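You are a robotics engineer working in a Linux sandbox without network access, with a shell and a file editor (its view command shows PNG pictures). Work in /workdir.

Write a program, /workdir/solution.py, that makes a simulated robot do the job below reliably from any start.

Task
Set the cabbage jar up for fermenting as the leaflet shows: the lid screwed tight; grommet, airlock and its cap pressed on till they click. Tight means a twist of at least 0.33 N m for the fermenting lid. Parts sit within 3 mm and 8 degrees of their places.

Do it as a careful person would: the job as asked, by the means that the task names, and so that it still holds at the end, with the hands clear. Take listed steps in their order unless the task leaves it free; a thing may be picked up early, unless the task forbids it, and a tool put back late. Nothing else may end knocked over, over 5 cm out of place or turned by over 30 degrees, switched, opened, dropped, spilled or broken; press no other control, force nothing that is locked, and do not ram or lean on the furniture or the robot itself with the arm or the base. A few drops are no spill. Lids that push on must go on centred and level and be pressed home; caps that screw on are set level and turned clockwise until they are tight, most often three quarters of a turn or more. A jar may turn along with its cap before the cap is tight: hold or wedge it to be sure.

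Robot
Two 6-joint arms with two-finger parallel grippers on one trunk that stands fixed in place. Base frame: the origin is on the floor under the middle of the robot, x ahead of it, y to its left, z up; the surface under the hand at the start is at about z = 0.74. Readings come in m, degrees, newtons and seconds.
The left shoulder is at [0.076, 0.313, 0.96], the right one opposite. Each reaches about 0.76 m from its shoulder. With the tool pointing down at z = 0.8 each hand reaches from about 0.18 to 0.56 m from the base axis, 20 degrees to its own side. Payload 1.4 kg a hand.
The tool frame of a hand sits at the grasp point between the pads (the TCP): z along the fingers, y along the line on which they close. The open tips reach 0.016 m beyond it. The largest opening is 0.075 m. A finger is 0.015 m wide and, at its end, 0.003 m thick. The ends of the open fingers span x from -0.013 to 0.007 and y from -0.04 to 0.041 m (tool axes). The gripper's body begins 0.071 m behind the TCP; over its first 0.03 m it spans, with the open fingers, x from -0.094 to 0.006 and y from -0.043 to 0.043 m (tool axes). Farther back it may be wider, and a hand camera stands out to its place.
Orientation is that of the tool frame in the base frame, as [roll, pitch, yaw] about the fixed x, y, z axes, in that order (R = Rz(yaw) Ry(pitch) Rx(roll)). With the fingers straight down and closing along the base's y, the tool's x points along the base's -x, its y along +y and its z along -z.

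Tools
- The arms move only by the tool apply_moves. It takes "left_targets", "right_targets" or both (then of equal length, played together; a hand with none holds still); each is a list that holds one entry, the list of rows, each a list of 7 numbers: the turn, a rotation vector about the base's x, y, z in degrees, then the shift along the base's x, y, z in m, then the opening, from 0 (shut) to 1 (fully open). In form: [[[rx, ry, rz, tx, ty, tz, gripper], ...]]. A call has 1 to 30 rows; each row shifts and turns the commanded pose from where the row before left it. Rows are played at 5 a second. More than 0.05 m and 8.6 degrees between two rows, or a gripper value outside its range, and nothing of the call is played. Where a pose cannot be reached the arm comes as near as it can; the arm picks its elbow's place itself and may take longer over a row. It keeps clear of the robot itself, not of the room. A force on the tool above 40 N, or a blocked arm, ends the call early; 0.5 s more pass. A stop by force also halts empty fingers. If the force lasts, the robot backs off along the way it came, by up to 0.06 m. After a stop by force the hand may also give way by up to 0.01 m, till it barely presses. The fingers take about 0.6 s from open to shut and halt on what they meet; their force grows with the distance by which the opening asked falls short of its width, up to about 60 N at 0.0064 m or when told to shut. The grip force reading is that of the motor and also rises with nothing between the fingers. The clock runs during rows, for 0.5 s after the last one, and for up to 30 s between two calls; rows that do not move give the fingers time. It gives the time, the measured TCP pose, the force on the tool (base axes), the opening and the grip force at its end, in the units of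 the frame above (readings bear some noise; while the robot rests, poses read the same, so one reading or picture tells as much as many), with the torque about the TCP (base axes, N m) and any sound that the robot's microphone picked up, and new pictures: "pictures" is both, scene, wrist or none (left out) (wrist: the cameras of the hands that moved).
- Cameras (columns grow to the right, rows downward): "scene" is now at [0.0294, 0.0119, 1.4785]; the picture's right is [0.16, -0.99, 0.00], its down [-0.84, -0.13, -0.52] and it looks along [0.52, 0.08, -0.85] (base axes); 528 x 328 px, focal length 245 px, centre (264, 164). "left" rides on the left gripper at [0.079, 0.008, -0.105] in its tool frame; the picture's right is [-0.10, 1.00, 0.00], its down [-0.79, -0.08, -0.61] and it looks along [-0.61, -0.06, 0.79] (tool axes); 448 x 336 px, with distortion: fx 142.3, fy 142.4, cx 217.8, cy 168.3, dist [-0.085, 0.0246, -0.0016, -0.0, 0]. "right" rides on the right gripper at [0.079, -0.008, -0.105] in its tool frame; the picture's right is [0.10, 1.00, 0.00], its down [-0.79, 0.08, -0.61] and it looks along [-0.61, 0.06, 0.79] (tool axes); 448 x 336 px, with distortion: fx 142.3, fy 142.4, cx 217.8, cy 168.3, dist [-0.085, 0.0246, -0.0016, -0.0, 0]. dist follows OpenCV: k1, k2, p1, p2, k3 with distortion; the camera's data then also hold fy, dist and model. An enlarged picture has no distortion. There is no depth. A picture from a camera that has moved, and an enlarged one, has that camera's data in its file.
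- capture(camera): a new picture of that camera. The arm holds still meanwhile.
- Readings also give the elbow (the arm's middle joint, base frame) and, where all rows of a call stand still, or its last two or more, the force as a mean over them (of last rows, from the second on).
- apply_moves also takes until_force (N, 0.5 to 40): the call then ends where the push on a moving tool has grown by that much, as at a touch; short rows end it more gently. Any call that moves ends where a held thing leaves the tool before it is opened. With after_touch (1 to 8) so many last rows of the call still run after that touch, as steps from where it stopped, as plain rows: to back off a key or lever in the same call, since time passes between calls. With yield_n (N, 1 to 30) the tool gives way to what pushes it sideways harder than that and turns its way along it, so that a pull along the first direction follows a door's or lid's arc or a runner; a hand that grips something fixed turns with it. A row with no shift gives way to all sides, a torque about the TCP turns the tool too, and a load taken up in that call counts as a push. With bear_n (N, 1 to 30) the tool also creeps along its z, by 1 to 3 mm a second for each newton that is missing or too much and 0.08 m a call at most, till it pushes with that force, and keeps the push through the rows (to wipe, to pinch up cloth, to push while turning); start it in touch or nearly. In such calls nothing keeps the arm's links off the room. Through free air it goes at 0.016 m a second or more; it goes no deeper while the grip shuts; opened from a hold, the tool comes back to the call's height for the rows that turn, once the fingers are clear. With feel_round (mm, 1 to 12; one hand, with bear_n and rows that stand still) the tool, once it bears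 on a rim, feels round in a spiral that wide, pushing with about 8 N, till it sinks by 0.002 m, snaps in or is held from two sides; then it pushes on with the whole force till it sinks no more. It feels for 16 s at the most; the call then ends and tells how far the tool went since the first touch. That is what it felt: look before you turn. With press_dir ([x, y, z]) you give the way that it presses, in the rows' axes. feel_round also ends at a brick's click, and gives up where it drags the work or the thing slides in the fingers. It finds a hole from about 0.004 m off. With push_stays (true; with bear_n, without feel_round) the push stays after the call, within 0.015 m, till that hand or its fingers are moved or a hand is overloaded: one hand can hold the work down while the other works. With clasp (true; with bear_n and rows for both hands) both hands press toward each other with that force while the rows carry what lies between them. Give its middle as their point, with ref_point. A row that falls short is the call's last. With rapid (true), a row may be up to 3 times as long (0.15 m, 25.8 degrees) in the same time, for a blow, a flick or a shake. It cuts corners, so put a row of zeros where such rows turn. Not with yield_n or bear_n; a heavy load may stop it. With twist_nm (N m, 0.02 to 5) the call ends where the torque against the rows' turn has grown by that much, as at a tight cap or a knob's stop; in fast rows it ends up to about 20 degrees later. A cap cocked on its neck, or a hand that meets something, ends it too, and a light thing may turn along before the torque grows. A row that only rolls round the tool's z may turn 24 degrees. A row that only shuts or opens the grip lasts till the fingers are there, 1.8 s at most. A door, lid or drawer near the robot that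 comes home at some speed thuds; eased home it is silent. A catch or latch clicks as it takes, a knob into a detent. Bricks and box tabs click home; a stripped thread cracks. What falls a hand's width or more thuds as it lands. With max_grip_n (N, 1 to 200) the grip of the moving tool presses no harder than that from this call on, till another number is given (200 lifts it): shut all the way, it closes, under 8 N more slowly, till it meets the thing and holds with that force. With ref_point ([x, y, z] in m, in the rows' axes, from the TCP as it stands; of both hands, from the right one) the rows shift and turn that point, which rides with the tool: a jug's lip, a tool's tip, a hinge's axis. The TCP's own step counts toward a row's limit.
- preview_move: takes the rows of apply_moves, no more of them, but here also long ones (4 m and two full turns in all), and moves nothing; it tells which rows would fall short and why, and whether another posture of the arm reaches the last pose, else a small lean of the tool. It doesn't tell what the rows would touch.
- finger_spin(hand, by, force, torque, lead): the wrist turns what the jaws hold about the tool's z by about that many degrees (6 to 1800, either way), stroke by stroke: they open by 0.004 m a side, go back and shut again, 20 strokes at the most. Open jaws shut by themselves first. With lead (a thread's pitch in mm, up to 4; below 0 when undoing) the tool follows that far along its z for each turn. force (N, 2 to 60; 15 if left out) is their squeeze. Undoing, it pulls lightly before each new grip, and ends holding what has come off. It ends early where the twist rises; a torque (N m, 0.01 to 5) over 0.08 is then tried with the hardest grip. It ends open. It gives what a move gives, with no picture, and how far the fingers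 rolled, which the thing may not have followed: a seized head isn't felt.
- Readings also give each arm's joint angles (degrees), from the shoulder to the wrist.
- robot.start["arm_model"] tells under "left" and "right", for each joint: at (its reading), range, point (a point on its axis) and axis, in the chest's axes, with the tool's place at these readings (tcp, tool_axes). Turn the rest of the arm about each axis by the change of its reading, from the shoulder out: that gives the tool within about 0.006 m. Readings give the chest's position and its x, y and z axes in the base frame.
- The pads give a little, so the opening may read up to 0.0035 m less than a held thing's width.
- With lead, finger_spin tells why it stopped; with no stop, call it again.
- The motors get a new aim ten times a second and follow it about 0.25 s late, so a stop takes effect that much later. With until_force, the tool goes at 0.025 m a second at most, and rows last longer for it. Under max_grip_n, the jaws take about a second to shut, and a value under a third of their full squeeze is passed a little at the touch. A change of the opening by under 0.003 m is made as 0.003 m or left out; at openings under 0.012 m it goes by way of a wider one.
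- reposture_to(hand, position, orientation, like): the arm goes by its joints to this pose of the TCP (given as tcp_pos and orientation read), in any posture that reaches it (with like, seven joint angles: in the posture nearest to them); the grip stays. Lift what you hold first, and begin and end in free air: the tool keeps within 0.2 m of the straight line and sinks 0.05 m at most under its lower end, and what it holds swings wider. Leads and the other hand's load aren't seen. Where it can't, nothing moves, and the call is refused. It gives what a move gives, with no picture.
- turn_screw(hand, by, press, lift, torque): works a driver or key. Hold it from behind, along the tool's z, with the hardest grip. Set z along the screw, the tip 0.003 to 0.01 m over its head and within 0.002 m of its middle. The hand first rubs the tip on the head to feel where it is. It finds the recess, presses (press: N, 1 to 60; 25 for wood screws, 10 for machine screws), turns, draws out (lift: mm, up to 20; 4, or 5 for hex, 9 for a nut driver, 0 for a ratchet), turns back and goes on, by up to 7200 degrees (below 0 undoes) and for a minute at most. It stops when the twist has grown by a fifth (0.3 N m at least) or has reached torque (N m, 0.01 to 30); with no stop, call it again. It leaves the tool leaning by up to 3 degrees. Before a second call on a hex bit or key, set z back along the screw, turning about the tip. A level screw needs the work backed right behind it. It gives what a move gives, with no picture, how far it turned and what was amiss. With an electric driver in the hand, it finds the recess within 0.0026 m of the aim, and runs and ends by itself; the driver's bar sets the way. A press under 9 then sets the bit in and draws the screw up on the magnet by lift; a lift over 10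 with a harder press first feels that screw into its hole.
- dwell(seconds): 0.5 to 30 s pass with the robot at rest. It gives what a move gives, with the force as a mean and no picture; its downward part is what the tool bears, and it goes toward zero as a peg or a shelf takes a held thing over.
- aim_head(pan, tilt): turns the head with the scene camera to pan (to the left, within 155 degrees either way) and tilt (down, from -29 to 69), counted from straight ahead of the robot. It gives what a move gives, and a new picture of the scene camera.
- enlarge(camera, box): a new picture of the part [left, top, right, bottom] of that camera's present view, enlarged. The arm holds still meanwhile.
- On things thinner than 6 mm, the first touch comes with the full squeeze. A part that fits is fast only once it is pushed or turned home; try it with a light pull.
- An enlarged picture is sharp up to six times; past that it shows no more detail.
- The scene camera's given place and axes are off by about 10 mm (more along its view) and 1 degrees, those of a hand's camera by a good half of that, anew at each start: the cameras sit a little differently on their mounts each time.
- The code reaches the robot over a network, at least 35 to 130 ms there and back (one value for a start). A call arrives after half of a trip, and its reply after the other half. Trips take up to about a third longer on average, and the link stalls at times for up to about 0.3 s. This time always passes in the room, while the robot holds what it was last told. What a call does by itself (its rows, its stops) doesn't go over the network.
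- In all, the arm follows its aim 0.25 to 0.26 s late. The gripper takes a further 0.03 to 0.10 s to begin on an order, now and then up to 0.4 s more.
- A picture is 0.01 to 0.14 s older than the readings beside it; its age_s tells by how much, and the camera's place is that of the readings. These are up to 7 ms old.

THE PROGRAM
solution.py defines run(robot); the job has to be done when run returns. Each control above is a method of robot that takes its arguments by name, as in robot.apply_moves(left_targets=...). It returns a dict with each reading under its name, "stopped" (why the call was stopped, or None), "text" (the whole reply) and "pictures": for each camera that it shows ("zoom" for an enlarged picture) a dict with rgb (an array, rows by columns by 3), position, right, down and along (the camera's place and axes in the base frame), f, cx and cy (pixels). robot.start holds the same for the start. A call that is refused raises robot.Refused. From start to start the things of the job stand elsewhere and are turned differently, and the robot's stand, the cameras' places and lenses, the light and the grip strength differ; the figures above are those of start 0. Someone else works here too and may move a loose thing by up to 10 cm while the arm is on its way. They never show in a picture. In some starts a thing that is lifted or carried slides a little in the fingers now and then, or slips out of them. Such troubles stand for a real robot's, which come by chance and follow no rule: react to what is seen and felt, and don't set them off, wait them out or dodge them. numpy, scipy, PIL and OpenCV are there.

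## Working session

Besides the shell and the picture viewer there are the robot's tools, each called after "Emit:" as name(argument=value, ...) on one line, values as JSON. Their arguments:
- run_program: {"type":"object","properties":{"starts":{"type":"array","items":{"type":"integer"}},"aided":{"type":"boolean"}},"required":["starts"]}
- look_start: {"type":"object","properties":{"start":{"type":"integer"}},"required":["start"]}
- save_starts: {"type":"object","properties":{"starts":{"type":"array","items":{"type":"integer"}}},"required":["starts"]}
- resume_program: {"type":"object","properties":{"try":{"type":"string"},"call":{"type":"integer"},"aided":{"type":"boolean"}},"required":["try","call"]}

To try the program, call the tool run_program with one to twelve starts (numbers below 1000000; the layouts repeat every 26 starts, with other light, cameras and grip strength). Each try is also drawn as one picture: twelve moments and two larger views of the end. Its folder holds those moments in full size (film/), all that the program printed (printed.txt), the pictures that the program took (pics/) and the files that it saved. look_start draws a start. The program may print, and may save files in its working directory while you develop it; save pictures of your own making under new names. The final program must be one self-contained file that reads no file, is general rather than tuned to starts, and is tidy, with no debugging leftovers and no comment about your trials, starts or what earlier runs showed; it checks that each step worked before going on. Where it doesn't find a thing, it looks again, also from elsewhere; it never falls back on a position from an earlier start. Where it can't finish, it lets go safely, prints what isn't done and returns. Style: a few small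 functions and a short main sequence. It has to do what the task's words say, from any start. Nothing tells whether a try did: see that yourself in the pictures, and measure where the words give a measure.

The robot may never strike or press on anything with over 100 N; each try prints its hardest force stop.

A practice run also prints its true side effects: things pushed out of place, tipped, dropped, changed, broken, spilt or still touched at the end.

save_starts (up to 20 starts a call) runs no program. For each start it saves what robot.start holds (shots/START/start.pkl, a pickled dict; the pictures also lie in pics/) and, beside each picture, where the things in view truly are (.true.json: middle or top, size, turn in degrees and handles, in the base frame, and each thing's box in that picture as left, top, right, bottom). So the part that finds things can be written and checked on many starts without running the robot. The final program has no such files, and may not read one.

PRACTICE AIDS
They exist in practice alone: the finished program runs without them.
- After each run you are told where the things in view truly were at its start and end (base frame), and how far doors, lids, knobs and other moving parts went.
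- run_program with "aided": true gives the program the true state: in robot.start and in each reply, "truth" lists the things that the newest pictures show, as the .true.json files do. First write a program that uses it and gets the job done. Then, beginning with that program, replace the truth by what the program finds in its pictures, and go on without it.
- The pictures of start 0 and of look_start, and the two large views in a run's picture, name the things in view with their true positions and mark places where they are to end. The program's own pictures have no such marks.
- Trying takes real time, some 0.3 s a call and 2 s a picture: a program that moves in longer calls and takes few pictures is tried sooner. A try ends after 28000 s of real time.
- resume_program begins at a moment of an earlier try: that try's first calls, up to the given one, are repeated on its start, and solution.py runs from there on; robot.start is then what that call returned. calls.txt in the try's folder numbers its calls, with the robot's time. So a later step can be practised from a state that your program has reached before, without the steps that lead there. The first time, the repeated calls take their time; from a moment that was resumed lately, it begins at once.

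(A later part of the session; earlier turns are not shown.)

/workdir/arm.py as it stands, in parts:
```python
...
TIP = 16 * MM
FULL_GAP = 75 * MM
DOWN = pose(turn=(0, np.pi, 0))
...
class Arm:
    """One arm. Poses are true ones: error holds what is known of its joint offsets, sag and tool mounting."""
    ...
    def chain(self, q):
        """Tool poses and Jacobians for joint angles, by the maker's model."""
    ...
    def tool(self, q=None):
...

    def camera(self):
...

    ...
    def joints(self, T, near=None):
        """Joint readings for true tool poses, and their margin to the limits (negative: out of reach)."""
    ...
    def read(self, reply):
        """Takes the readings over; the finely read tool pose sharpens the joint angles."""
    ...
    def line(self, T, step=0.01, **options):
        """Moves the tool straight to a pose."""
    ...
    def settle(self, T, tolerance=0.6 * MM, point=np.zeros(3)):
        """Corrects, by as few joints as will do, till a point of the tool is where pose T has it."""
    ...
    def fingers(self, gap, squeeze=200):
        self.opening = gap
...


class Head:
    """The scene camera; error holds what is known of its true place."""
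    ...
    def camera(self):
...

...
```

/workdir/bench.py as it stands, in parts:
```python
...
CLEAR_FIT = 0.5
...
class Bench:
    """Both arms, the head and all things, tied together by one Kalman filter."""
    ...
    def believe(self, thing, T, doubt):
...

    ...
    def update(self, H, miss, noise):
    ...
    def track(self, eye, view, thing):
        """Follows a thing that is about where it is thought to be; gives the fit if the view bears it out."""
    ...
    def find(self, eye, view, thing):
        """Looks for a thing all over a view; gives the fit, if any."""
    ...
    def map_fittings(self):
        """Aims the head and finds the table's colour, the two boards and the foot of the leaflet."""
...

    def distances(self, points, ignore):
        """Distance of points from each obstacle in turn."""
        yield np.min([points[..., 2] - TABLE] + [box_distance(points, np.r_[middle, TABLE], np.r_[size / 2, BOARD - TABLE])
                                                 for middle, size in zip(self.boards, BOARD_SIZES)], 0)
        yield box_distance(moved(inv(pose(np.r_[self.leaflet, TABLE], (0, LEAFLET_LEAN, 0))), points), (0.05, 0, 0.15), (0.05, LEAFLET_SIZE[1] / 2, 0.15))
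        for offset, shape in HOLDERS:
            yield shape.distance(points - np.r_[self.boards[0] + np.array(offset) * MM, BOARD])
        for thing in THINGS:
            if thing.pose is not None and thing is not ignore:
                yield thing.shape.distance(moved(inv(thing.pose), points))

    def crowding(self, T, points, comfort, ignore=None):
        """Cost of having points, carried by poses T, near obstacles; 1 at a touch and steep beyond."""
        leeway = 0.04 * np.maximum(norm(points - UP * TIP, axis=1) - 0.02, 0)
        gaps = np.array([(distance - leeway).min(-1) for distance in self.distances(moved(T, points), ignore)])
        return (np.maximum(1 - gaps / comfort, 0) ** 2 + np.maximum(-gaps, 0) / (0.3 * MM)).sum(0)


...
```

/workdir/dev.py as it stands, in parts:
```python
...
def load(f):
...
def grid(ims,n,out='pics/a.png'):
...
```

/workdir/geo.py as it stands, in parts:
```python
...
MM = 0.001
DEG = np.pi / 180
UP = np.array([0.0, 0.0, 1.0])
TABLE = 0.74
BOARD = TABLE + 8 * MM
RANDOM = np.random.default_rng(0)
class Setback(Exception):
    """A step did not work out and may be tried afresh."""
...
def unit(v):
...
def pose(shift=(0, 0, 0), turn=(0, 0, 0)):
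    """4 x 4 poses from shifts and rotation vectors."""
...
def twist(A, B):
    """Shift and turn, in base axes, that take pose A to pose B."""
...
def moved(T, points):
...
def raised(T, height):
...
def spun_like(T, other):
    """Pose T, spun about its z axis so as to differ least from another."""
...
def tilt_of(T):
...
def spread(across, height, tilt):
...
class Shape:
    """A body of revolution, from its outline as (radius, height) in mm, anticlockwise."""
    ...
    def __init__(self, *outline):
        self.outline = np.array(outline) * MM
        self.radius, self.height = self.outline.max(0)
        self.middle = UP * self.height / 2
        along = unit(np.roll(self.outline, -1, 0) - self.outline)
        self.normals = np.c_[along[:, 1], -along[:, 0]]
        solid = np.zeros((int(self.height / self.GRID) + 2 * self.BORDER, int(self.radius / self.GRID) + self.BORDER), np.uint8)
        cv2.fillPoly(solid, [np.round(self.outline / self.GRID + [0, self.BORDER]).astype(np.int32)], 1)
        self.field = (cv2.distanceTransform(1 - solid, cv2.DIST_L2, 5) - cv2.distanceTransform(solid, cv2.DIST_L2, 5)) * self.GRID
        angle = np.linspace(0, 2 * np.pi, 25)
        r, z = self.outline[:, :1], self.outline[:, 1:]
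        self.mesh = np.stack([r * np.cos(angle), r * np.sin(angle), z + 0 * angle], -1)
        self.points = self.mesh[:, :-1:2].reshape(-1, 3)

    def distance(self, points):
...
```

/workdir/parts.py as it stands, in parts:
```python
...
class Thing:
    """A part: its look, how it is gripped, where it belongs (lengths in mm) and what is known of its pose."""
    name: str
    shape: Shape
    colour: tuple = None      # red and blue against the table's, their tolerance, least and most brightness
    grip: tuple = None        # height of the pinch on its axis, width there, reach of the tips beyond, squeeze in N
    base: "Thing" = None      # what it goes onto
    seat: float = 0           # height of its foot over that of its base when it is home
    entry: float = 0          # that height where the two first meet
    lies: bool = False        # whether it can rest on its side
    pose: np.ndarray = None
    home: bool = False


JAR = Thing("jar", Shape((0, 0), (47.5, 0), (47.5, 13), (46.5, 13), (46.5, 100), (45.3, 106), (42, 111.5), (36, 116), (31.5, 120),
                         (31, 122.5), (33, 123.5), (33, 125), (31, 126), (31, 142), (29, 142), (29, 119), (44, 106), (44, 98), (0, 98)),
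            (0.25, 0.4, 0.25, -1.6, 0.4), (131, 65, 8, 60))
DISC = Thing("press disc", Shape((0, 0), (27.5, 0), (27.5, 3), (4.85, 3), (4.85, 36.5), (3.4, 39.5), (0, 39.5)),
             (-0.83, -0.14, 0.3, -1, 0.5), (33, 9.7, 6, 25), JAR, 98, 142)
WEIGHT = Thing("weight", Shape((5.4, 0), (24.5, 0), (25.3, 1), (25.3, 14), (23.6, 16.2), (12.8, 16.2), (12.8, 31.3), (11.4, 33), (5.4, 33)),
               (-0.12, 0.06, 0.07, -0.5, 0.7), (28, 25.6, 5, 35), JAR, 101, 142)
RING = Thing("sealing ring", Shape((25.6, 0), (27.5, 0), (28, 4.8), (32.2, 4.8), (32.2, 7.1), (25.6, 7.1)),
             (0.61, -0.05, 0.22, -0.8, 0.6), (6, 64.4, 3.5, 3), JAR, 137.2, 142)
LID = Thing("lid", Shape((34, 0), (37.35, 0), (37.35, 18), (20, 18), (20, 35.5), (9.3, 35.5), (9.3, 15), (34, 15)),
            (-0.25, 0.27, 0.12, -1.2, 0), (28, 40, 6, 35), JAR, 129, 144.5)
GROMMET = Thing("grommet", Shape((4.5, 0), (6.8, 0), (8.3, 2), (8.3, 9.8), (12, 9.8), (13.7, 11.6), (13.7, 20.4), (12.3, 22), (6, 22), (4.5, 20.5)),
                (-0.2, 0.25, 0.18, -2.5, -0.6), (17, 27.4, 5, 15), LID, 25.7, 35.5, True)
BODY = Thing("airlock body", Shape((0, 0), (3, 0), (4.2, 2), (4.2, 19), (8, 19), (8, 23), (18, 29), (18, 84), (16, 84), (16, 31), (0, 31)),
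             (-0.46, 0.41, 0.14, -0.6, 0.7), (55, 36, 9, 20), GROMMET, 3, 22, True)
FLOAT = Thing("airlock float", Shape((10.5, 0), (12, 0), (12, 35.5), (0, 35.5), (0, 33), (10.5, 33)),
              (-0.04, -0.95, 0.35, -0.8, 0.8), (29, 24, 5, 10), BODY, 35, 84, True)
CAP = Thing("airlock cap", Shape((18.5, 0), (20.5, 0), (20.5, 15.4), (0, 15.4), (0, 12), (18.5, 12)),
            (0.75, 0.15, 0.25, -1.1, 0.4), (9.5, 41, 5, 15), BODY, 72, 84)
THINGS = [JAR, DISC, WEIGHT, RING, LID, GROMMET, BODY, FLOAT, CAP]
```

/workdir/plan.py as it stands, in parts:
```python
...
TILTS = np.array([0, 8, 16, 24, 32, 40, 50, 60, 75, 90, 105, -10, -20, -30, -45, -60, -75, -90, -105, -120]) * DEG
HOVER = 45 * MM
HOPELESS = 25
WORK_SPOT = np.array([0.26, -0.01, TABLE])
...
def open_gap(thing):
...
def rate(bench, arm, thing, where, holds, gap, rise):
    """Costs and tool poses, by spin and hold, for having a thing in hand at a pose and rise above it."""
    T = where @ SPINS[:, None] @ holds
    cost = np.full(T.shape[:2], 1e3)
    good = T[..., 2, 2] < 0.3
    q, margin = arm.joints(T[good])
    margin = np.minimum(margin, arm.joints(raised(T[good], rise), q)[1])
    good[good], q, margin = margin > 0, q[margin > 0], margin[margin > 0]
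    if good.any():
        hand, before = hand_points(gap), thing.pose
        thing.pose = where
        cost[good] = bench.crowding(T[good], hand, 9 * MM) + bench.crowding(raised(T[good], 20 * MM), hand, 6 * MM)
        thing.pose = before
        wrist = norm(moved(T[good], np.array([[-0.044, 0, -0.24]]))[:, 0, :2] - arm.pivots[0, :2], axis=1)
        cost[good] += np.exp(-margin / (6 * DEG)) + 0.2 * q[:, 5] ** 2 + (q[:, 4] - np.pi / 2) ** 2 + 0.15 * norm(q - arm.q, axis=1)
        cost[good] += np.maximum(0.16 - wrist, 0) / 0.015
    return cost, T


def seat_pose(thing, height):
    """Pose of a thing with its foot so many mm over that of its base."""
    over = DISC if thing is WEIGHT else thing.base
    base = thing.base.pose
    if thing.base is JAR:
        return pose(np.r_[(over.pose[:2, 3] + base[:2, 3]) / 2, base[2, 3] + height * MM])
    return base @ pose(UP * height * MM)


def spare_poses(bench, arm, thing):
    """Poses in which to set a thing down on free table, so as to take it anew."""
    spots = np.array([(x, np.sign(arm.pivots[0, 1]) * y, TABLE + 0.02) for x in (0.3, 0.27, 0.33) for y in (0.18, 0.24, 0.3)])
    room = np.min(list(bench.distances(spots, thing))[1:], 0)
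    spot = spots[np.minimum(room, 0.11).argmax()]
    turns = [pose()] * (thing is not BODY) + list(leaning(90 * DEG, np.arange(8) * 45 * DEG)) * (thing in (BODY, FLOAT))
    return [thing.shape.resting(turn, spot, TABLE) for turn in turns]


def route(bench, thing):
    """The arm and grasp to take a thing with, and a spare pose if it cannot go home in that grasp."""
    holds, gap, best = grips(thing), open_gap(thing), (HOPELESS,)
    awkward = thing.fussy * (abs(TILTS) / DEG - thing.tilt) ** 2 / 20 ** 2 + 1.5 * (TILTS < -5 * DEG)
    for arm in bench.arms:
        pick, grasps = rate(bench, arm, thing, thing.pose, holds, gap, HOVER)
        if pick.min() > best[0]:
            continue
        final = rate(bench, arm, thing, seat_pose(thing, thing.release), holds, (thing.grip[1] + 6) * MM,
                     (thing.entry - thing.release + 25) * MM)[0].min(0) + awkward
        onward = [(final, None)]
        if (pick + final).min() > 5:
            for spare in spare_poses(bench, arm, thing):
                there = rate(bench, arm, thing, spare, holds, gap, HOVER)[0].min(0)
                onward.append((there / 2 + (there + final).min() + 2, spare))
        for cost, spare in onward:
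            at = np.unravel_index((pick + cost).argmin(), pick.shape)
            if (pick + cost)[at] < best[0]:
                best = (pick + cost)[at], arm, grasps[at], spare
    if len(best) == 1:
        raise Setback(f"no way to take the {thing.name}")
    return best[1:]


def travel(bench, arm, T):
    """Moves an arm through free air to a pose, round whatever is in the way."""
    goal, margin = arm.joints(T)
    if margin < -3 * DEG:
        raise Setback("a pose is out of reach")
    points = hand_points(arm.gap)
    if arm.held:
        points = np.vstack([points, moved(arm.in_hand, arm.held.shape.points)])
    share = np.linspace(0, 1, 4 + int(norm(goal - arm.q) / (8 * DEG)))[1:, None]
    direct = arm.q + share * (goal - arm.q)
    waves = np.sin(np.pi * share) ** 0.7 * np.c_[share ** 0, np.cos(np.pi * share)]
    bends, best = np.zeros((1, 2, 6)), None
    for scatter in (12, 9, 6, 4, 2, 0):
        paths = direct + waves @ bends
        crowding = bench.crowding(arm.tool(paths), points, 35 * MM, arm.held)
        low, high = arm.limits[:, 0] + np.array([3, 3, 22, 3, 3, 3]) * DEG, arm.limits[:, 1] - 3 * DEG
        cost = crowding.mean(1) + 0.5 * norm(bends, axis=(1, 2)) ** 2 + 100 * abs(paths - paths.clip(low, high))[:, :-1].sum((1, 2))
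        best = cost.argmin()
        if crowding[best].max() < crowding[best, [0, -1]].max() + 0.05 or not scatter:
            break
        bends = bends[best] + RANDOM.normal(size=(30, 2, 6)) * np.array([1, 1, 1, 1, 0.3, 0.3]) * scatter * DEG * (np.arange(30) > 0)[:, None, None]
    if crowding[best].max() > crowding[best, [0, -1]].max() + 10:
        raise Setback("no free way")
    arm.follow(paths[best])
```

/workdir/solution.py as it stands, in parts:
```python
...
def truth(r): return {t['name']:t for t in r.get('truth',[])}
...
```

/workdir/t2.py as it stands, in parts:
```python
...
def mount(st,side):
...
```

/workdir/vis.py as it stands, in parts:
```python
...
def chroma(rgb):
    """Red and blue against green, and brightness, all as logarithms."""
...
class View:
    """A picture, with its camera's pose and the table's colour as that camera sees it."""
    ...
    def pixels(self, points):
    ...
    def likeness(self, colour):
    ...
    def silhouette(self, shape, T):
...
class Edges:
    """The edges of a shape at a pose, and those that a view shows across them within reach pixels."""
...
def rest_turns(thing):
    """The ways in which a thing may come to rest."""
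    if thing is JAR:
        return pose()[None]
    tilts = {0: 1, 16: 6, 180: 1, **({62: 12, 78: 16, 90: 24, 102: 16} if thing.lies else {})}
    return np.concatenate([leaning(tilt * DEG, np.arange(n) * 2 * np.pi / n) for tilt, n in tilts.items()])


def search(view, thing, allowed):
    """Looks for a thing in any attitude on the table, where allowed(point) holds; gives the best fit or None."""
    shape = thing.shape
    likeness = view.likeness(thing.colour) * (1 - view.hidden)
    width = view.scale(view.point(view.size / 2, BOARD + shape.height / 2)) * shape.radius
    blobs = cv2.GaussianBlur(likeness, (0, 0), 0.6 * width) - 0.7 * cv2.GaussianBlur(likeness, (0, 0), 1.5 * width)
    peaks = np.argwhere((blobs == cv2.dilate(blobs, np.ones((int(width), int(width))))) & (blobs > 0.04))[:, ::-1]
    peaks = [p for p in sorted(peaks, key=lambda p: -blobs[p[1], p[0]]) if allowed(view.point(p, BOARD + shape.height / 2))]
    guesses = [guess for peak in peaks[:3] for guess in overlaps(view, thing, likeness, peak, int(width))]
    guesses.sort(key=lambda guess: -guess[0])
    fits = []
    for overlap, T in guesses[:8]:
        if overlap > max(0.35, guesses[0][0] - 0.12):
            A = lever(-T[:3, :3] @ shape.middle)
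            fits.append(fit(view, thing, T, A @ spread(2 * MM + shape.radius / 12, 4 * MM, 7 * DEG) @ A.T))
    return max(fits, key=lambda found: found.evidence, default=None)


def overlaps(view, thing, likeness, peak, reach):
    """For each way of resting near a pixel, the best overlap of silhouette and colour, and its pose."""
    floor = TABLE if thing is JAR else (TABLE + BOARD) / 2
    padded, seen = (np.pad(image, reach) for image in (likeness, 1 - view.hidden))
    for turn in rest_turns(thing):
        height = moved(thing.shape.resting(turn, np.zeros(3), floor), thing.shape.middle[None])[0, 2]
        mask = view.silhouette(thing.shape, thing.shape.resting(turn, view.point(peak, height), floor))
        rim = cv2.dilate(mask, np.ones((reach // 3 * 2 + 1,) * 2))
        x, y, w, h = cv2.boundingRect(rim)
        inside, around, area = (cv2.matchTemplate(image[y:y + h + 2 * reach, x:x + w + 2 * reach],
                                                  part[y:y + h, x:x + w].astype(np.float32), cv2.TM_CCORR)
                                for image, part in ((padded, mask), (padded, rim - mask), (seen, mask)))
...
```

```bash
cd /workdir && python - <<'E'
s=open('parts.py').read()
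s=s.replace('''    lies: bool = False        # whether it can rest on its side
''','''    release: float = 0        # that height where the fingers let go
    tilt: float = 0           # lean of the hand, in degrees, that suits the fitting best
    fussy: float = 1          # how much that lean matters
    lies: bool = False        # whether it can rest on its side
''')
s=s.replace("(131, 65, 8, 60))","(131, 65, 8, 60), tilt=10)")
s=s.replace("JAR, 98, 142)","JAR, 98, 142, 99, 15)").replace("JAR, 101, 142)","JAR, 101, 142, 104, 15)").replace("JAR, 137.2, 142)","JAR, 137.2, 142, 137.2, 10)")
s=s.replace("JAR, 129, 144.5)","JAR, 129, 144.5, 137, 5)").replace("25.7, 35.5, True)","25.7, 35.5, 28, 0, 0.5, True)").replace("3, 22, True)","3, 22, 5, 55, 0.5, True)")
s=s.replace("35, 84, True)","35, 84, 65, 10, 0.2, True)").replace("BODY, 72, 84)","BODY, 72, 84, 76, 0, 0.5)")
open('parts.py','w').write(s)
s=open('plan.py').read()
s=s.replace('''    over = DISC if thing is WEIGHT else thing.base
''','''    if thing is JAR:
        return pose(WORK_SPOT + UP * height * MM)
    over = DISC if thing is WEIGHT else thing.base
''')
s=s.replace("if (pick + final).min() > 5:","if (pick + final).min() > 5 and thing is not JAR:")
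open('plan.py','w').write(s)
E
cat > job.py <<'E'
from geo import *
from parts import *
from vis import *
from arm import *
from bench import *
from plan import *

# ---------------------------------------------------------------- looking

def middle_of(thing):
    return moved(thing.pose, thing.shape.middle[None])[0]


def park(bench, arm):
    side = np.sign(arm.pivots[0, 1])
    T = pose((0.25, 0.42 * side, 0.87), UP * 25 * DEG * side) @ DOWN
    if norm(twist(arm.tool(), T)[:3]) > 0.04:
        travel(bench, arm, T)


def reach(bench, arm, T):
    """Brings an arm to a pose, with the other out of its way."""
    park(bench, bench.arms[arm is bench.arms[0]])
    travel(bench, arm, T)


def fingertip(view, tip, knuckle):
    """The pixel of a finger's very end, which stands out dark before the table."""
    pixel = view.pixels(tip)
    way, corner = unit(pixel - view.pixels(knuckle)), np.maximum(pixel.astype(int) - 45, 0)
    patch = view.rgb[corner[1]:corner[1] + 90, corner[0]:corner[0] + 90] @ np.float32([1, 0, -0.5])
    patch = cv2.resize(cv2.GaussianBlur(patch, (0, 0), 0.8), None, fx=4, fy=4).clip(0, 255).astype(np.uint8)
    _, labels = cv2.connectedComponents(cv2.threshold(patch, 0, 1, cv2.THRESH_BINARY_INV | cv2.THRESH_OTSU)[1])
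    finger = np.argwhere(labels == np.bincount(labels[-1], labels[-1] > 0).argmax())[:, ::-1] / 4 - 0.375 + corner
    return finger[finger @ way > (finger @ way).max() - 3].mean(0) + 1.5 * way


def calibrate(arm, bench):
    """Finds where a hand's camera sits from the fingertips that it sees, and how the table looks to it."""
    A, b = [], []
    for gap in (0.03, FULL_GAP):
        arm.fingers(gap)
        view = bench.look(arm, arm.tool()[:3, 3], 0.1)
        arm.wood, view.camera = np.median(chroma(view.rgb)[:80], (0, 1))[:2], arm.mount
        for side in (-1, 1):
            tip = np.array([5 * MM, side * (arm.gap / 2 + 1.1 * MM), TIP])
            ray = view.ray(fingertip(view, tip, tip + np.array([0, 2 * side, -10]) * MM))
            A.append(np.eye(3) - np.outer(ray, ray))
            b.append(A[-1] @ (tip - arm.mount[:3, 3]))
    shift, residue = np.linalg.lstsq(np.vstack(A), np.hstack(b))[:2]
    if residue[0] < (2 * MM) ** 2:
        arm.mount = pose(shift) @ arm.mount
    return shift, residue ** 0.5


def survey(bench):
    """Finds the loose things with the head's camera."""
    for arm in bench.arms:
        park(bench, arm)
    bench.map_fittings()
    wanted = [thing for thing in THINGS if not thing.home]
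    for x in (0.5, 0.28):
        views = [bench.look(bench.head, np.array([x, y, BOARD]), 0.33) for y in (0.33, 0.06, -0.21)]
        for thing in list(wanted):
            fits = [(found, view) for view in views if (found := search(view, thing, bench.on_table)) and found.quality > CLEAR_FIT]
            if fits:
                found, view = max(fits, key=lambda pair: pair[0].evidence)
                bench.absorb(bench.head, view, thing, found)
                wanted.remove(thing)
        if not wanted:
            break
    return wanted


def inspect(bench, thing):
    """Looks at a thing from close by with the hand that has the best view of it."""
    middle = middle_of(thing) + UP * 0.06 * (thing is JAR)
    holds = pose(turn=np.outer(-TILTS[:6], (0, 1, 0))) @ DOWN @ pose(UP * -0.07)
    best = (HOPELESS,)
    for arm in bench.arms:
        cost, T = rate(bench, arm, None, pose(middle), holds, FULL_GAP, 0)
        cost += 3 - 3 * abs((T @ arm.mount)[..., :3, 2] @ thing.pose[:3, 2])
        if cost.min() < best[0]:
            best = cost.min(), arm, T[np.unravel_index(cost.argmin(), cost.shape)]
    if len(best) == 1:
        raise Setback(f"the {thing.name} is out of reach")
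    arm = best[1]
    arm.opening = FULL_GAP
    reach(bench, arm, best[2])
    if not bench.find(arm, bench.look(arm, middle, 0.07 + 1.6 * max(thing.shape.radius, thing.shape.height / 2)), thing):
        raise Setback(f"the {thing.name} is not where it was")


def watch(bench, arm, thing):
    """Looks at a thing that lies before the fingers."""
    view = bench.look(arm, middle_of(thing) + UP * 0.05 * (thing is JAR), 0.045 + 1.6 * max(thing.shape.radius, thing.shape.height / 2))
    if not bench.track(arm, view, thing):
        raise Setback(f"the {thing.name} is not where it was")


# ---------------------------------------------------------------- handling

def grasp(bench, arm, thing, T):
    """Takes a thing at tool pose T, homing in on it by sight."""
    hold = inv(thing.pose) @ T
    arm.opening = max(open_gap(thing), 0.055)
    reach(bench, arm, raised(T, HOVER))
    watch(bench, arm, thing)
    arm.opening = open_gap(thing)
    arm.line(raised(thing.pose @ hold, 18 * MM))
    watch(bench, arm, thing)
    arm.line(thing.pose @ hold, 0.006)
    arm.settle(thing.pose @ hold, 1 * MM)
    arm.fingers(0, thing.grip[3])
    if abs(arm.gap - (thing.grip[1] - 1.5) * MM) > 4 * MM:
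        raise Setback(f"the fingers missed the {thing.name}")
    arm.held, arm.in_hand = thing, inv(arm.tool()) @ thing.pose
    arm.in_hand[1, 3] -= moved(arm.in_hand, UP[None] * thing.grip[0] * MM)[0, 1]


def let_go(bench, arm):
    """Opens the fingers a little and draws them up and away."""
    thing = arm.held
    bench.believe(thing, arm.tool() @ arm.in_hand, spread(2 * MM, 3 * MM, 4 * DEG))
    arm.held = None
    arm.fingers(min(FULL_GAP, (thing.grip[1] + 7) * MM))
    arm.line(raised(arm.tool(), HOVER))

E
cat > hooks.py <<'E'
import pickle as _pk, time as _tm
np.set_printoptions(precision=1,suppress=True,linewidth=220,floatmode='fixed')
NAMES=dict(zip(THINGS,['cabbage jar','press disc','stoneware weight','sealing ring','fermenting lid','rubber grommet','airlock body','airlock float','airlock cap']))
class _D: truth={};n=0;t=0;log=[];views=[];t0=_tm.time()
def P(*a): print('[%d %.0fs]'%(_D.n,_D.t),*a)
class Spy:
    def __init__(s,robot): s.r=robot;s.start=robot.start;s.Refused=robot.Refused;_D.truth.update({t['name']:t for t in robot.start.get('truth',[])})
    def __getattr__(s,name):
        def call(**k):
            _D.n+=1;r=getattr(s.r,name)(**k);_D.t=r.get('t',_D.t);_D.truth.update({t['name']:t for t in r.get('truth',[])})
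            tail=r['text'].split('head pan')[-1].split('\n')[1:] if 'head pan' in r['text'] else []
            extra=[l for l in r['text'].split('\n') if 'sound' in l or 'heard' in l or 'microphone' in l]
            if (tail or extra) and name not in('aim_head',):P('   >>',name,' | '.join(dict.fromkeys(tail+extra))[:300])
            return r
        return call
def terr(thing,T=None):
    t=_D.truth.get(NAMES[thing]);T=thing.pose if T is None else T
    if not t:return ''
    return 'err %s tilt %.1f/%.0f'%((moved(T,thing.shape.middle[None])[0]-t['centre'])*1000,tilt_of(T)/DEG,t['tilt'])
def rel(thing):
    t=_D.truth.get(NAMES[thing]);j=_D.truth.get(NAMES[JAR])
    return '' if not t else 'TRUE %s rel %s foot %.0f tilt %.0f yaw %.0f jar %s yaw %.0f'%(thing.name,(np.array(t['centre'][:2])-j['centre'][:2])*1000,(t['centre'][2]-thing.shape.height/2-TABLE)*1000,t['tilt'],t['yaw'],np.array(j['centre'])*1000,j['yaw'])
_look=Bench.look
def look(s,eye,point,size):
    v=_look(s,eye,point,size);v.rec=dict(n=_D.n,side=eye.side,rgb=cv2.imencode('.png',v.rgb)[1],f=v.f,cx=v.centre[0]+.5,cy=v.centre[1]+.5,camera=v.camera.copy(),wood=eye.wood,truth=dict(_D.truth),fits=[],
        q=getattr(eye,'q',None),gap=getattr(eye,'gap',None),tool=eye.tool() if eye is not s.head else None,leaflet=s.leaflet,held=getattr(getattr(eye,'held',None),'name',None));_D.views.append(v.rec);return v
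Bench.look=look
_absorb=Bench.absorb
def absorb(s,eye,view,thing,found):
    before=thing.pose;cam=view.camera.copy();_absorb(s,eye,view,thing,found)
    d=twist(before,spun_like(thing.pose,before)) if before is not None else np.zeros(6)
    if eye is not s.head or norm(d[:3])>0.012:P('  see',eye.side,thing.name,'q %.2f'%found.quality,'step %.1f'%(norm(d[:3])*1000),terr(thing))
Bench.absorb=absorb
_fit=fit
def fit(view,thing,expected,doubt):
    f=_fit(view,thing,expected,doubt)
    if hasattr(view,'rec') and not getattr(_D,'searching',0):view.rec['fits'].append(dict(kind='fit',name=thing.name,camera=view.camera.copy(),expected=expected,doubt=doubt,pose=f.pose,q=f.quality,hidden=np.packbits(view.hidden>0)))
    return f
_search=search
def search(view,thing,allowed):
    _D.searching=1
    try:f=_search(view,thing,allowed)
    finally:_D.searching=0
    view.rec['fits'].append(dict(kind='search',name=thing.name,camera=view.camera.copy(),pose=f and f.pose,q=f and f.quality,hidden=np.packbits(view.hidden>0)));return f
_route=route
def route(bench,thing):
    t=_tm.time();r=_route(bench,thing);h=inv(thing.pose)@r[1]
    P('route',thing.name,r[0].side,'tilt %.0f'%np.degrees(np.arctan2(-h[2,0],-h[2,2])),'q',r[0].joints(r[1])[0]/DEG,'spare',None if r[2] is None else r[2][:3,2],'%.1fs'%(_tm.time()-t));return r
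route.__wrapped__=_route
def save(bench,tag):
    st=dict(doubt=bench.doubt,boards=bench.boards,leaflet=bench.leaflet,things=[{k:v for k,v in vars(t).items() if k in('pose','home')} for t in THINGS],
        eyes=[{k:({a:(b if a!='rgb' else b.shape) for a,b in v.items()} if k=='lens' else v.name if isinstance(v,Thing) else v) for k,v in vars(e).items() if k not in('robot','reply')} for e in bench.eyes],n=_D.n)
    _pk.dump(st,open('state_%s.pkl'%tag,'wb'));P('SAVED',tag)
def restore(robot,st):
    b=Bench.__new__(Bench);b.robot=robot;b.arms=[Arm.__new__(Arm),Arm.__new__(Arm)];b.head=Head();b.eyes=[*b.arms,b.head]
    for e,d in zip(b.eyes,st['eyes']):
        vars(e).update(d);e.robot=robot;e.lens['rgb']=np.zeros(e.lens['rgb'],np.uint8)
        if d.get('held'):e.held=[t for t in THINGS if t.name==d['held']][0]
    sizes=[len(e.DOUBT) for e in b.eyes]+[6]*len(THINGS);ends=np.cumsum(sizes);b.slot={o:slice(e-n,e) for o,n,e in zip(b.eyes+THINGS,sizes,ends)}
    b.doubt,b.boards,b.leaflet=st['doubt'],st['boards'],st['leaflet']
    for t,d in zip(THINGS,st['things']):vars(t).update(d)
    _D.n=st['n'];return b
def guarded(f):
    def run(robot):
        try:f(Spy(robot))
        except Exception:
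            import traceback;print(traceback.format_exc()[-900:])
        finally:_pk.dump(_D.views,open('views.pkl','wb'));P('real %.0f s, %d views'%(_tm.time()-_D.t0,len(_D.views)))
    return run
E
cat > mk.sh <<'E'
#!/bin/bash
cat geo.py parts.py vis.py arm.py bench.py plan.py job.py "$@" | grep -v -E '^from (geo|parts|vis|arm|bench|plan|job) import' | cat -s > /workdir/solution.py
E
cat > exp/e6.py <<'E'
@guarded
def run(robot):
    b=Bench(robot);b.map_fittings();P('missing',[t.name for t in survey(b)],np.array(b.boards)*1000,b.leaflet*1000)
    for a in b.arms:P('cal',[x*1000 for x in calibrate(a,b)])
    inspect(b,JAR);arm,T,_=route(b,JAR);grasp(b,arm,JAR,T);save(b,'jar')
    T0=arm.tool();P('gap',arm.gap*1000)
    for w,h in((0,0),(4,0),(6,.015),(8,.015),(8,.03),(8,.015),(4,0),(0,0)):
        arm.line(raised(T0,h),push=UP*w,rest=2);J=arm.chain(arm.q)[1];r=arm.reply;f=np.r_[r[arm.side+'_contact_force'],r[arm.side+'_wrist_torque']]
        P(w,h,twist(T0,arm.tool())*([1000]*3+[57.3]*3),'f',f[:3],'lag',(arm.command-arm.q)/DEG,'tau',(-f@J).round(2).tolist(),'gap %.1f'%(arm.gap*1000))
    let_go(b,arm);watch(b,arm,JAR)
E
sed -i 's/        hand, before = hand_points(gap), thing.pose/        hand = hand_points(gap)/; /^        thing.pose = where$/d; /^        thing.pose = before$/d' plan.py
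python - <<'E'
s=open('/workdir/plan.py').read()
s=s.replace('''        cost[good] = bench.crowding(T[good], hand, 9 * MM) + bench.crowding(raised(T[good], 20 * MM), hand, 6 * MM)
''','''        cost[good] = bench.crowding(T[good], hand, 9 * MM, {thing: where}) + bench.crowding(raised(T[good], 20 * MM), hand, 6 * MM, {thing: where})
''').replace("bench.distances(spots, thing)","bench.distances(spots, {thing: None})").replace("35 * MM, arm.held)","35 * MM, {arm.held: None})")
open('/workdir/plan.py','w').write(s)
s=open('/workdir/bench.py').read()
s=s.replace('''    def distances(self, points, ignore):
        """Distance of points from each obstacle in turn."""''','''    def distances(self, points, supposed):
        """Distance of points from each obstacle in turn; supposed gives things another pose, or none."""''')
s=s.replace('''            if thing.pose is not None and thing is not ignore:
                yield thing.shape.distance(moved(inv(thing.pose), points))''','''            if (T := supposed.get(thing, thing.pose)) is not None:
                yield thing.shape.distance(moved(inv(T), points))''')
s=s.replace("comfort, ignore=None)","comfort, supposed)").replace("points), ignore)","points), supposed)")
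open('/workdir/bench.py','w').write(s)
E
./mk.sh hooks.py exp/e6.py; python -c "import solution"
```

```text
(no output)
```

Emit:
run_program(starts=[0,3], aided=true)

```text
start 0: the program ran to its end; ended at 26 s after 17 calls; force stops 0; side effects: none; picture: runs/010_start0/film.png
truly, at the start (base frame, m): cabbage jar middle [0.425, 0.108, 0.811], turned 18.0 degrees; press disc middle [0.42, 0.219, 0.768], turned 166.0 degrees; stoneware weight middle [0.543, 0.213, 0.764], turned -166.0 degrees; sealing ring middle [0.447, 0.31, 0.76], turned -90.0 degrees; airlock float middle [0.504, 0.02, 0.758], turned 168.0 degrees; fermenting lid middle [0.552, 0.31, 0.766], turned -90.0 degrees; rubber grommet middle [0.56, -0.066, 0.759], turned -40.0 degrees; airlock body middle [0.401, -0.137, 0.765], turned -102.0 degrees; airlock cap middle [0.445, -0.037, 0.756], turned 62.0 degrees; red hose plug middle [0.438, -0.441, 0.756], turned 5.0 degrees; green hose plug middle [0.438, -0.401, 0.756], turned -15.0 degrees; red hose plug middle [0.438, -0.479, 0.756], turned -19.0 degrees; green hose plug middle [0.438, -0.363, 0.756], turned 10.0 degrees; black hose plug middle [0.438, 0.583, 0.756], turned -37.0 degrees; black hose plug middle [0.438, 0.621, 0.756], turned 36.0 degrees; long hose board middle [0.552, -0.46, 0.744], turned -90.0 degrees
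truly, at the end (base frame, m): cabbage jar middle [0.425, 0.108, 0.811], turned 18.0 degrees; press disc middle [0.42, 0.219, 0.768], turned 166.0 degrees; stoneware weight middle [0.543, 0.213, 0.764], turned -166.0 degrees; sealing ring middle [0.447, 0.31, 0.76], turned -90.0 degrees; airlock float middle [0.504, 0.02, 0.758], turned 168.0 degrees; fermenting lid middle [0.552, 0.31, 0.766], turned -90.0 degrees; rubber grommet middle [0.56, -0.066, 0.759], turned -40.0 degrees; airlock body middle [0.401, -0.137, 0.765], turned -102.0 degrees; airlock cap middle [0.445, -0.037, 0.756], turned 62.0 degrees; red hose plug middle [0.438, -0.441, 0.756], turned 5.0 degrees; green hose plug middle [0.438, -0.401, 0.756], turned -15.0 degrees; red hose plug middle [0.438, -0.479, 0.756], turned -19.0 degrees; green hose plug middle [0.438, -0.363, 0.756], turned 10.0 degrees; jar weight board middle [0.502, 0.27, 0.748], turned -90.0 degrees; airlock board middle [0.502, -0.07, 0.753], turned -90.0 degrees; long hose board middle [0.552, -0.46, 0.744], turned -90.0 degrees
[7 7s] missing [] [[486.0 -60.0]
 [490.0 274.0]] [614.0 104.0]
[11 18s] cal [array([  2.0,   0.5, -11.2]), array([0.3])]
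[15 22s] cal [array([ 0.0, -0.6, -0.8]), array([0.4])]
Traceback (most recent call last):
  File "solution.py", line 953, in run
    try:f(Spy(robot))
        ~^^^^^^^^^^^^
  File "solution.py", line 962, in run
    inspect(b,JAR);arm,T,_=route(b,JAR);grasp(b,arm,JAR,T);save(b,'jar')
    ~~~~~~~^^^^^^^
  File "solution.py", line 854, in inspect
    raise Setback(f"the {thing.name} is not where it was")
<run_path>.Setback: the jar is not where it was

[17 26s] real 26 s, 8 views

start 3: the program ran to its end; ended at 53 s after 42 calls; force stops 0; side effects: none; picture: runs/010_start3/film.png
truly, at the start (base frame, m): cabbage jar middle [0.537, 0.042, 0.811], turned 146.0 degrees; press disc middle [0.414, 0.161, 0.768], turned 23.0 degrees; stoneware weight middle [0.543, 0.205, 0.764], turned -100.0 degrees; sealing ring middle [0.447, 0.26, 0.76], turned -90.0 degrees; airlock float middle [0.437, -0.187, 0.766], turned 28.0 degrees; fermenting lid middle [0.596, 0.316, 0.763], turned -166.0 degrees; rubber grommet middle [0.579, -0.206, 0.752], turned 176.0 degrees; airlock body middle [0.622, -0.074, 0.758], turned 0.0 degrees; airlock cap middle [0.386, -0.08, 0.753], turned -107.0 degrees; black hose plug middle [0.438, 0.533, 0.756], turned -37.0 degrees; black hose plug middle [0.438, 0.571, 0.756], turned 36.0 degrees; airlock board middle [0.502, -0.12, 0.753], turned -90.0 degrees; yellow hose plug middle [0.438, 0.609, 0.756], turned -13.0 degrees; yellow hose plug middle [0.438, 0.647, 0.756], turned 13.0 degrees; green hose plug middle [0.438, -0.413, 0.756], turned 10.0 degrees; black hose middle [0.542, 0.552, 0.753]
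truly, at the end (base frame, m): cabbage jar middle [0.53, 0.042, 0.811], turned 146.0 degrees; press disc middle [0.414, 0.161, 0.768], turned 23.0 degrees; stoneware weight middle [0.543, 0.205, 0.764], turned -100.0 degrees; sealing ring middle [0.447, 0.26, 0.76], turned -90.0 degrees; airlock float middle [0.437, -0.187, 0.766], turned 28.0 degrees; fermenting lid middle [0.596, 0.316, 0.763], turned -166.0 degrees; rubber grommet middle [0.579, -0.206, 0.752], turned 176.0 degrees; airlock body middle [0.622, -0.074, 0.758], turned 0.0 degrees; airlock cap middle [0.386, -0.08, 0.753], turned -107.0 degrees; fermenting jar leaflet middle [0.732, 0.045, 0.873], turned -90.0 degrees; green hose plug middle [0.438, -0.413, 0.756], turned 10.0 degrees; green hose plug middle [0.438, -0.451, 0.756], turned -15.0 degrees; red hose plug middle [0.438, -0.491, 0.756], turned 5.0 degrees; airlock board middle [0.502, -0.12, 0.753], turned -90.0 degrees; red hose plug middle [0.438, -0.529, 0.756], turned -19.0 degrees; jar weight board middle [0.502, 0.22, 0.748], turned -90.0 degrees
[10 8s] missing ['airlock cap'] [[496.0 -96.0]
 [500.0 244.0]] [630.0  70.0]
[14 18s] cal [array([-3.6,  1.3, -6.1]), array([0.5])]
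[18 22s] cal [array([ 1.0,  1.1, -7.7]), array([0.3])]
[20 27s]   see left jar q 0.66 step 11.9 err [-4.4  7.2 -0.0] tilt 0.0/0
[20 27s] route jar left tilt 24 q [28.5 50.6 56.9 46.4 87.4 -1.5] spare None 0.7s
[22 29s]   see left jar q 0.70 step 1.0 err [-3.5  7.6 -0.0] tilt 0.0/0
[24 31s]   see left jar q 0.65 step 4.3 err [ 0.7  6.5 -0.1] tilt 0.1/0
[31 38s] SAVED jar
[31 38s] gap 64.4
[32 40s] 0 0 [ 0.3 -0.0  0.2  0.0 -0.1  0.0] f [ 1.5 -0.5 -0.2] lag [-0.1 -0.1  0.5 -0.8 -0.2 -0.2] tau [0.15, -0.05, 0.25, 0.29, -0.07, 0.03] gap 64.4
[33 41s] 4 0 [-0.3 -0.9  0.9 -0.1 -0.1 -0.1] f [-3.2  3.7 -3.8] lag [-0.1 -1.5 -0.5 -2.0 -1.4 -0.2] tau [0.92, -2.36, -2.33, -1.34, -0.4, 0.11] gap 64.4
[34 42s] 6 0.015 [-4.3  3.0  5.4  0.9  1.1  0.1] f [ -5.6   2.7 -10.0] lag [-0.1 -1.0 -3.4 -1.3  0.6 -0.2] tau [-0.18, -5.57, -4.5, -1.99, 0.02, -0.01] gap 64.4
[35 44s] 8 0.015 [-3.2  0.4 12.4 -0.0  0.9 -0.2] f [-0.5  0.5 -9.7] lag [-0.0 -4.7 -2.6 -2.6 -1.2 -0.1] tau [0.15, -5.04, -3.14, -0.69, -0.17, -0.0] gap 64.4
[36 45s] 8 0.03 [-0.6  0.4 25.8  0.0  0.1  0.0] f [ -4.5   2.6 -10.0] lag [-0.0 -1.3 -3.7 -1.2  0.7 -0.1] tau [0.01, -5.42, -4.2, -1.79, -0.03, 0.04] gap 64.4
[37 47s] 8 0.015 [ 1.0 -1.0 14.4 -0.2 -0.0 -0.0] f [ 0.8 -0.7 -8.3] lag [-0.0 -3.3  0.0 -4.3 -0.3 -0.2] tau [-0.11, -4.31, -2.42, -0.31, -0.02, -0.01] gap 64.4
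[38 48s] 4 0 [-3.2  2.4  2.2  0.3  0.6  0.1] f [ 2.4 -2.8  0.4] lag [ 0.0 -2.8  0.7 -4.3  0.9 -0.2] tau [-0.65, 0.33, 0.81, 0.7, 0.03, -0.03] gap 64.4
[39 49s] 0 0 [-4.6  1.8 -0.8  0.4  0.8 -0.1] f [-2.1 -0.4  1.8] lag [-0.1  1.8 -0.1 -2.6 -0.0 -0.2] tau [-0.69, 0.68, 0.03, -0.41, -0.07, 0.01] gap 64.4
[42 53s]   see left jar q 0.72 step 0.2 err [ 0.0  8.1 -0.8] tilt 0.8/0
[42 53s] real 56 s, 14 views
```

```bash
cd /workdir && cat >> dev.py <<'E'
BY={t.name:t for t in THINGS};TN={t.name:n for n,t in NAMES.items()}
def recs(run): return pickle.load(open(glob.glob(f'runs/{run}')[0]+'/views.pkl','rb'))
def view_of(r,f=None):
    v=View(dict(r,rgb=cv2.imdecode(r['rgb'],1)),f['camera'] if f else r['camera'],r['wood'])
    if f:v.hidden=np.unpackbits(f['hidden'])[:v.hidden.size].reshape(v.hidden.shape).astype(np.float32)
    return v
def shot(r,k=1.5,like=None):
    v=view_of(r);im=cv2.resize(v.rgb if like is None else (v.likeness(like.colour)[...,None]*[255,255,255]).astype(np.uint8),None,fx=k,fy=k,interpolation=cv2.INTER_CUBIC);txt='%d %s '%(r['n'],r['side'])
    for f in r['fits']:
        if f['pose'] is None:continue
        v=view_of(r,f);txt+='%s %.2f '%(f['name'][-4:],f['q'])
        try:e=Edges(v,BY[f['name']].shape,f['pose'],v.hidden,2)
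        except Setback:continue
        for u,w in zip(e.pixels,e.weight): cv2.circle(im,tuple(np.round(((u+.5)*k-.5)*16).astype(int)),11,(0,255,255) if w==1 else (255,0,255),-1,cv2.LINE_AA,4)
    im=cv2.resize(im,(int(448*k),int(336*k)),interpolation=cv2.INTER_AREA) if r['side']=='scene' else im
    for c,t in(((0,0,0),3),((255,255,0),1)):cv2.putText(im,txt,(2,14),0,0.45,c,t,cv2.LINE_AA)
    return im
E
cat > show.py <<'E'
import sys
from dev import *
ims=[]
for a in sys.argv[3:]:
    run,ns=a.split(':');R=recs(run)
    for n in ns.split(','):
        lo,hi=(n.split('-')*2)[:2] if '-' in n else (n,n)
        ims+=[shot(r,float(sys.argv[2])) for r in R if int(lo)<=r['n']<=int(hi)]
grid(ims,int(sys.argv[1]));print(len(ims))
E
python show.py 3 1.15 010_start0:17 010_start3:5-7,20-42
```

```text
Traceback (most recent call last):
  File "/workdir/show.py", line 9, in <module>
    grid(ims,int(sys.argv[1]));print(len(ims))
    ~~~~^^^^^^^^^^^^^^^^^^^^^^
  File "/workdir/dev.py", line 22, in grid
    Image.fromarray(np.vstack([np.hstack(ims[i:i+n]) for i in range(0,len(ims),n)])).save(out)
                               ~~~~~~~~~^^^^^^^^^^^^
ValueError: all the input array dimensions except for the concatenation axis must match exactly, but along dimension 0, the array at index 0 has size 383 and the array at index 1 has size 386
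```

View /workdir/pics/a.png

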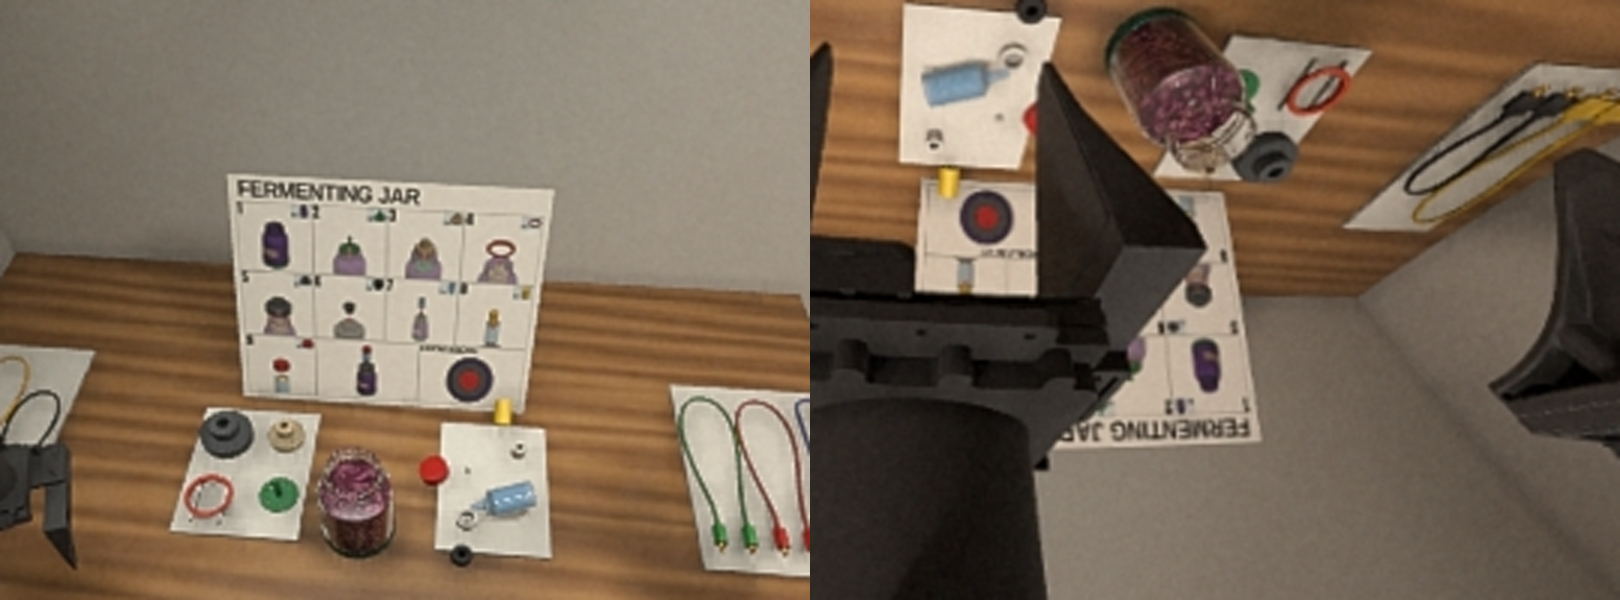

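```bash
cd /workdir && sed -i "s/ if r\['side'\]=='scene' else im$//" dev.py && python show.py 3 1.15 010_start0:17 010_start3:7,20-42
```

```text
6
```

View /workdir/pics/a.png

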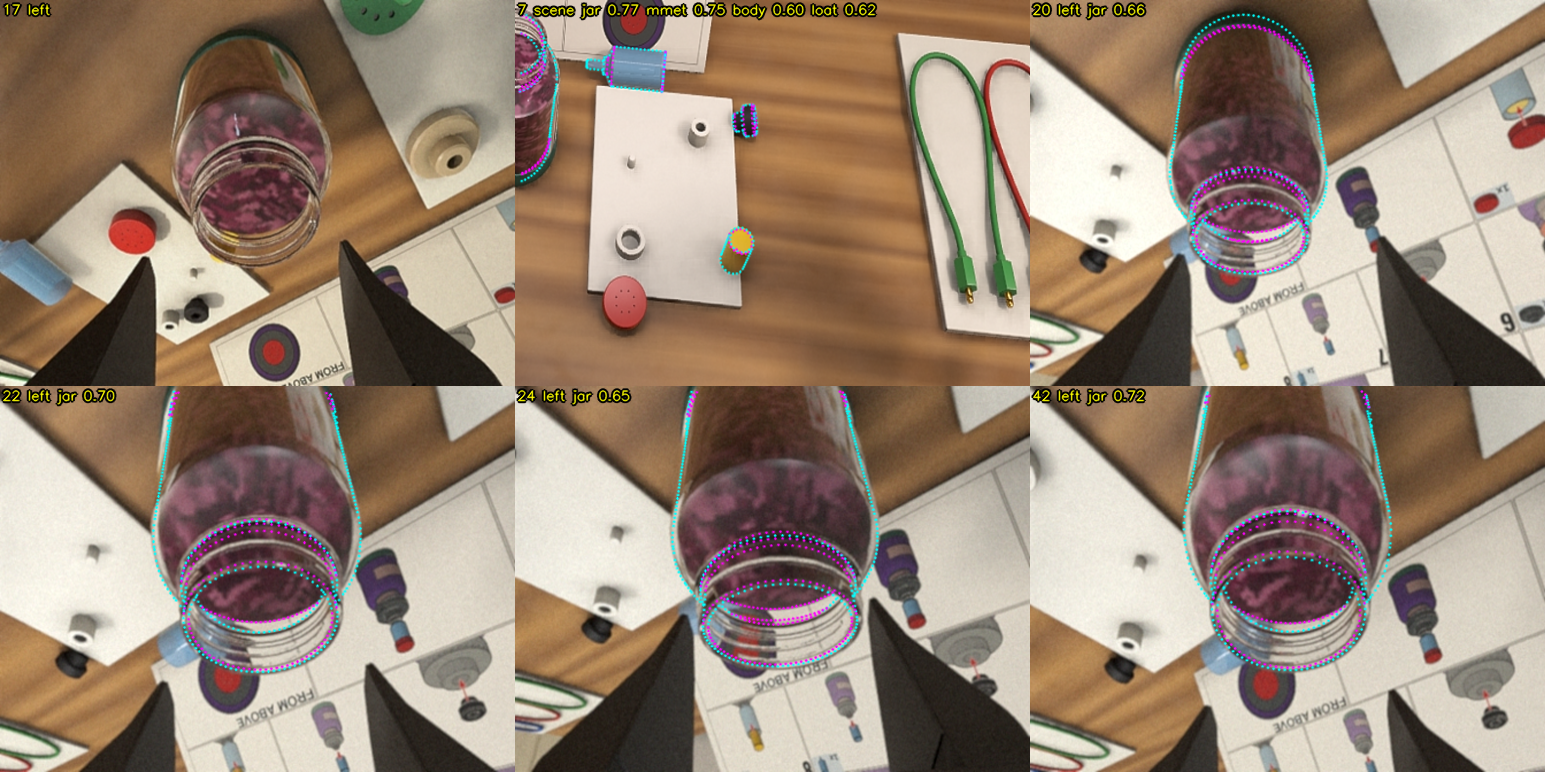

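```bash
cd /workdir && python - <<'E'
s=open('geo.py').read()
s=s.replace("self.middle = UP * self.height / 2","self.middle = UP * (self.height + self.outline[:, 1].min()) / 2")
open('geo.py','w').write(s)
s=open('parts.py').read()
s=s.replace('''    pose: np.ndarray = None
''','''    core: Shape = None        # what shows the colour, if not the whole shape
    pose: np.ndarray = None
''').replace("(131, 65, 8, 60), tilt=10)","(131, 65, 8, 60), tilt=10, core=Shape((0, 78), (44, 78), (44, 100), (0, 100)))")
s=s.replace("(0.75, 0.15, 0.25, -1.1, 0.4)","(0.65, 0.15, 0.33, -1.1, 0.5)")
open('parts.py','w').write(s)
s=open('vis.py').read()
s=s.replace("    shape = thing.shape\n    likeness = view","    shape = thing.core or thing.shape\n    likeness = view")
s=s.replace("BOARD + shape.height / 2","BOARD + shape.middle[2]")
s=s.replace('''    floor = TABLE if thing is JAR else (TABLE + BOARD) / 2
''','''    floor, core = TABLE if thing is JAR else (TABLE + BOARD) / 2, thing.core or thing.shape
''').replace("thing.shape.middle[None])[0, 2]","core.middle[None])[0, 2]").replace("mask = view.silhouette(thing.shape, ","mask = view.silhouette(core, ")
open('vis.py','w').write(s)
E
cat > exp/e7.py <<'E'
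@guarded
def run(robot):
    b=Bench(robot);b.map_fittings();P('missing',[t.name for t in survey(b)])
    for a in b.arms:P('cal',[x*1000 for x in calibrate(a,b)])
    for arm,things in zip(b.arms,([JAR,JAR,DISC,WEIGHT,RING,LID],[JAR,JAR,GROMMET,BODY,FLOAT,CAP])):
        for thing in things:
            for k in range(3):
                if thing.pose is None:continue
                middle=middle_of(thing)+UP*0.06*(thing is JAR)
                holds=pose(turn=np.outer(-TILTS[[0,1,2,3,4,5,11,12]],(0,1,0)))@DOWN@pose(UP*-(0.07,0.055,0.045)[k])
                cost,T=rate(b,arm,None,pose(middle),holds,FULL_GAP,0)
                if cost.min()>6:continue
                cost=cost+RANDOM.uniform(0,3,cost.shape)*(k>0)
                try:
                    reach(b,arm,T[np.unravel_index(cost.argmin(),cost.shape)])
                    v=b.look(arm,middle,(0.07,0.045,0.045)[k]+1.6*max(thing.shape.radius,thing.shape.height/2))
                    if not(k and b.track(arm,v,thing)) and not b.find(arm,v,thing):P('LOST',thing.name)
                except Setback as e:P('SETBACK',e)
    for i in range(12):print(' '*150)
    print('ok')
E
./mk.sh hooks.py exp/e7.py; python -c "import solution"
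```

```text
(no output)
```

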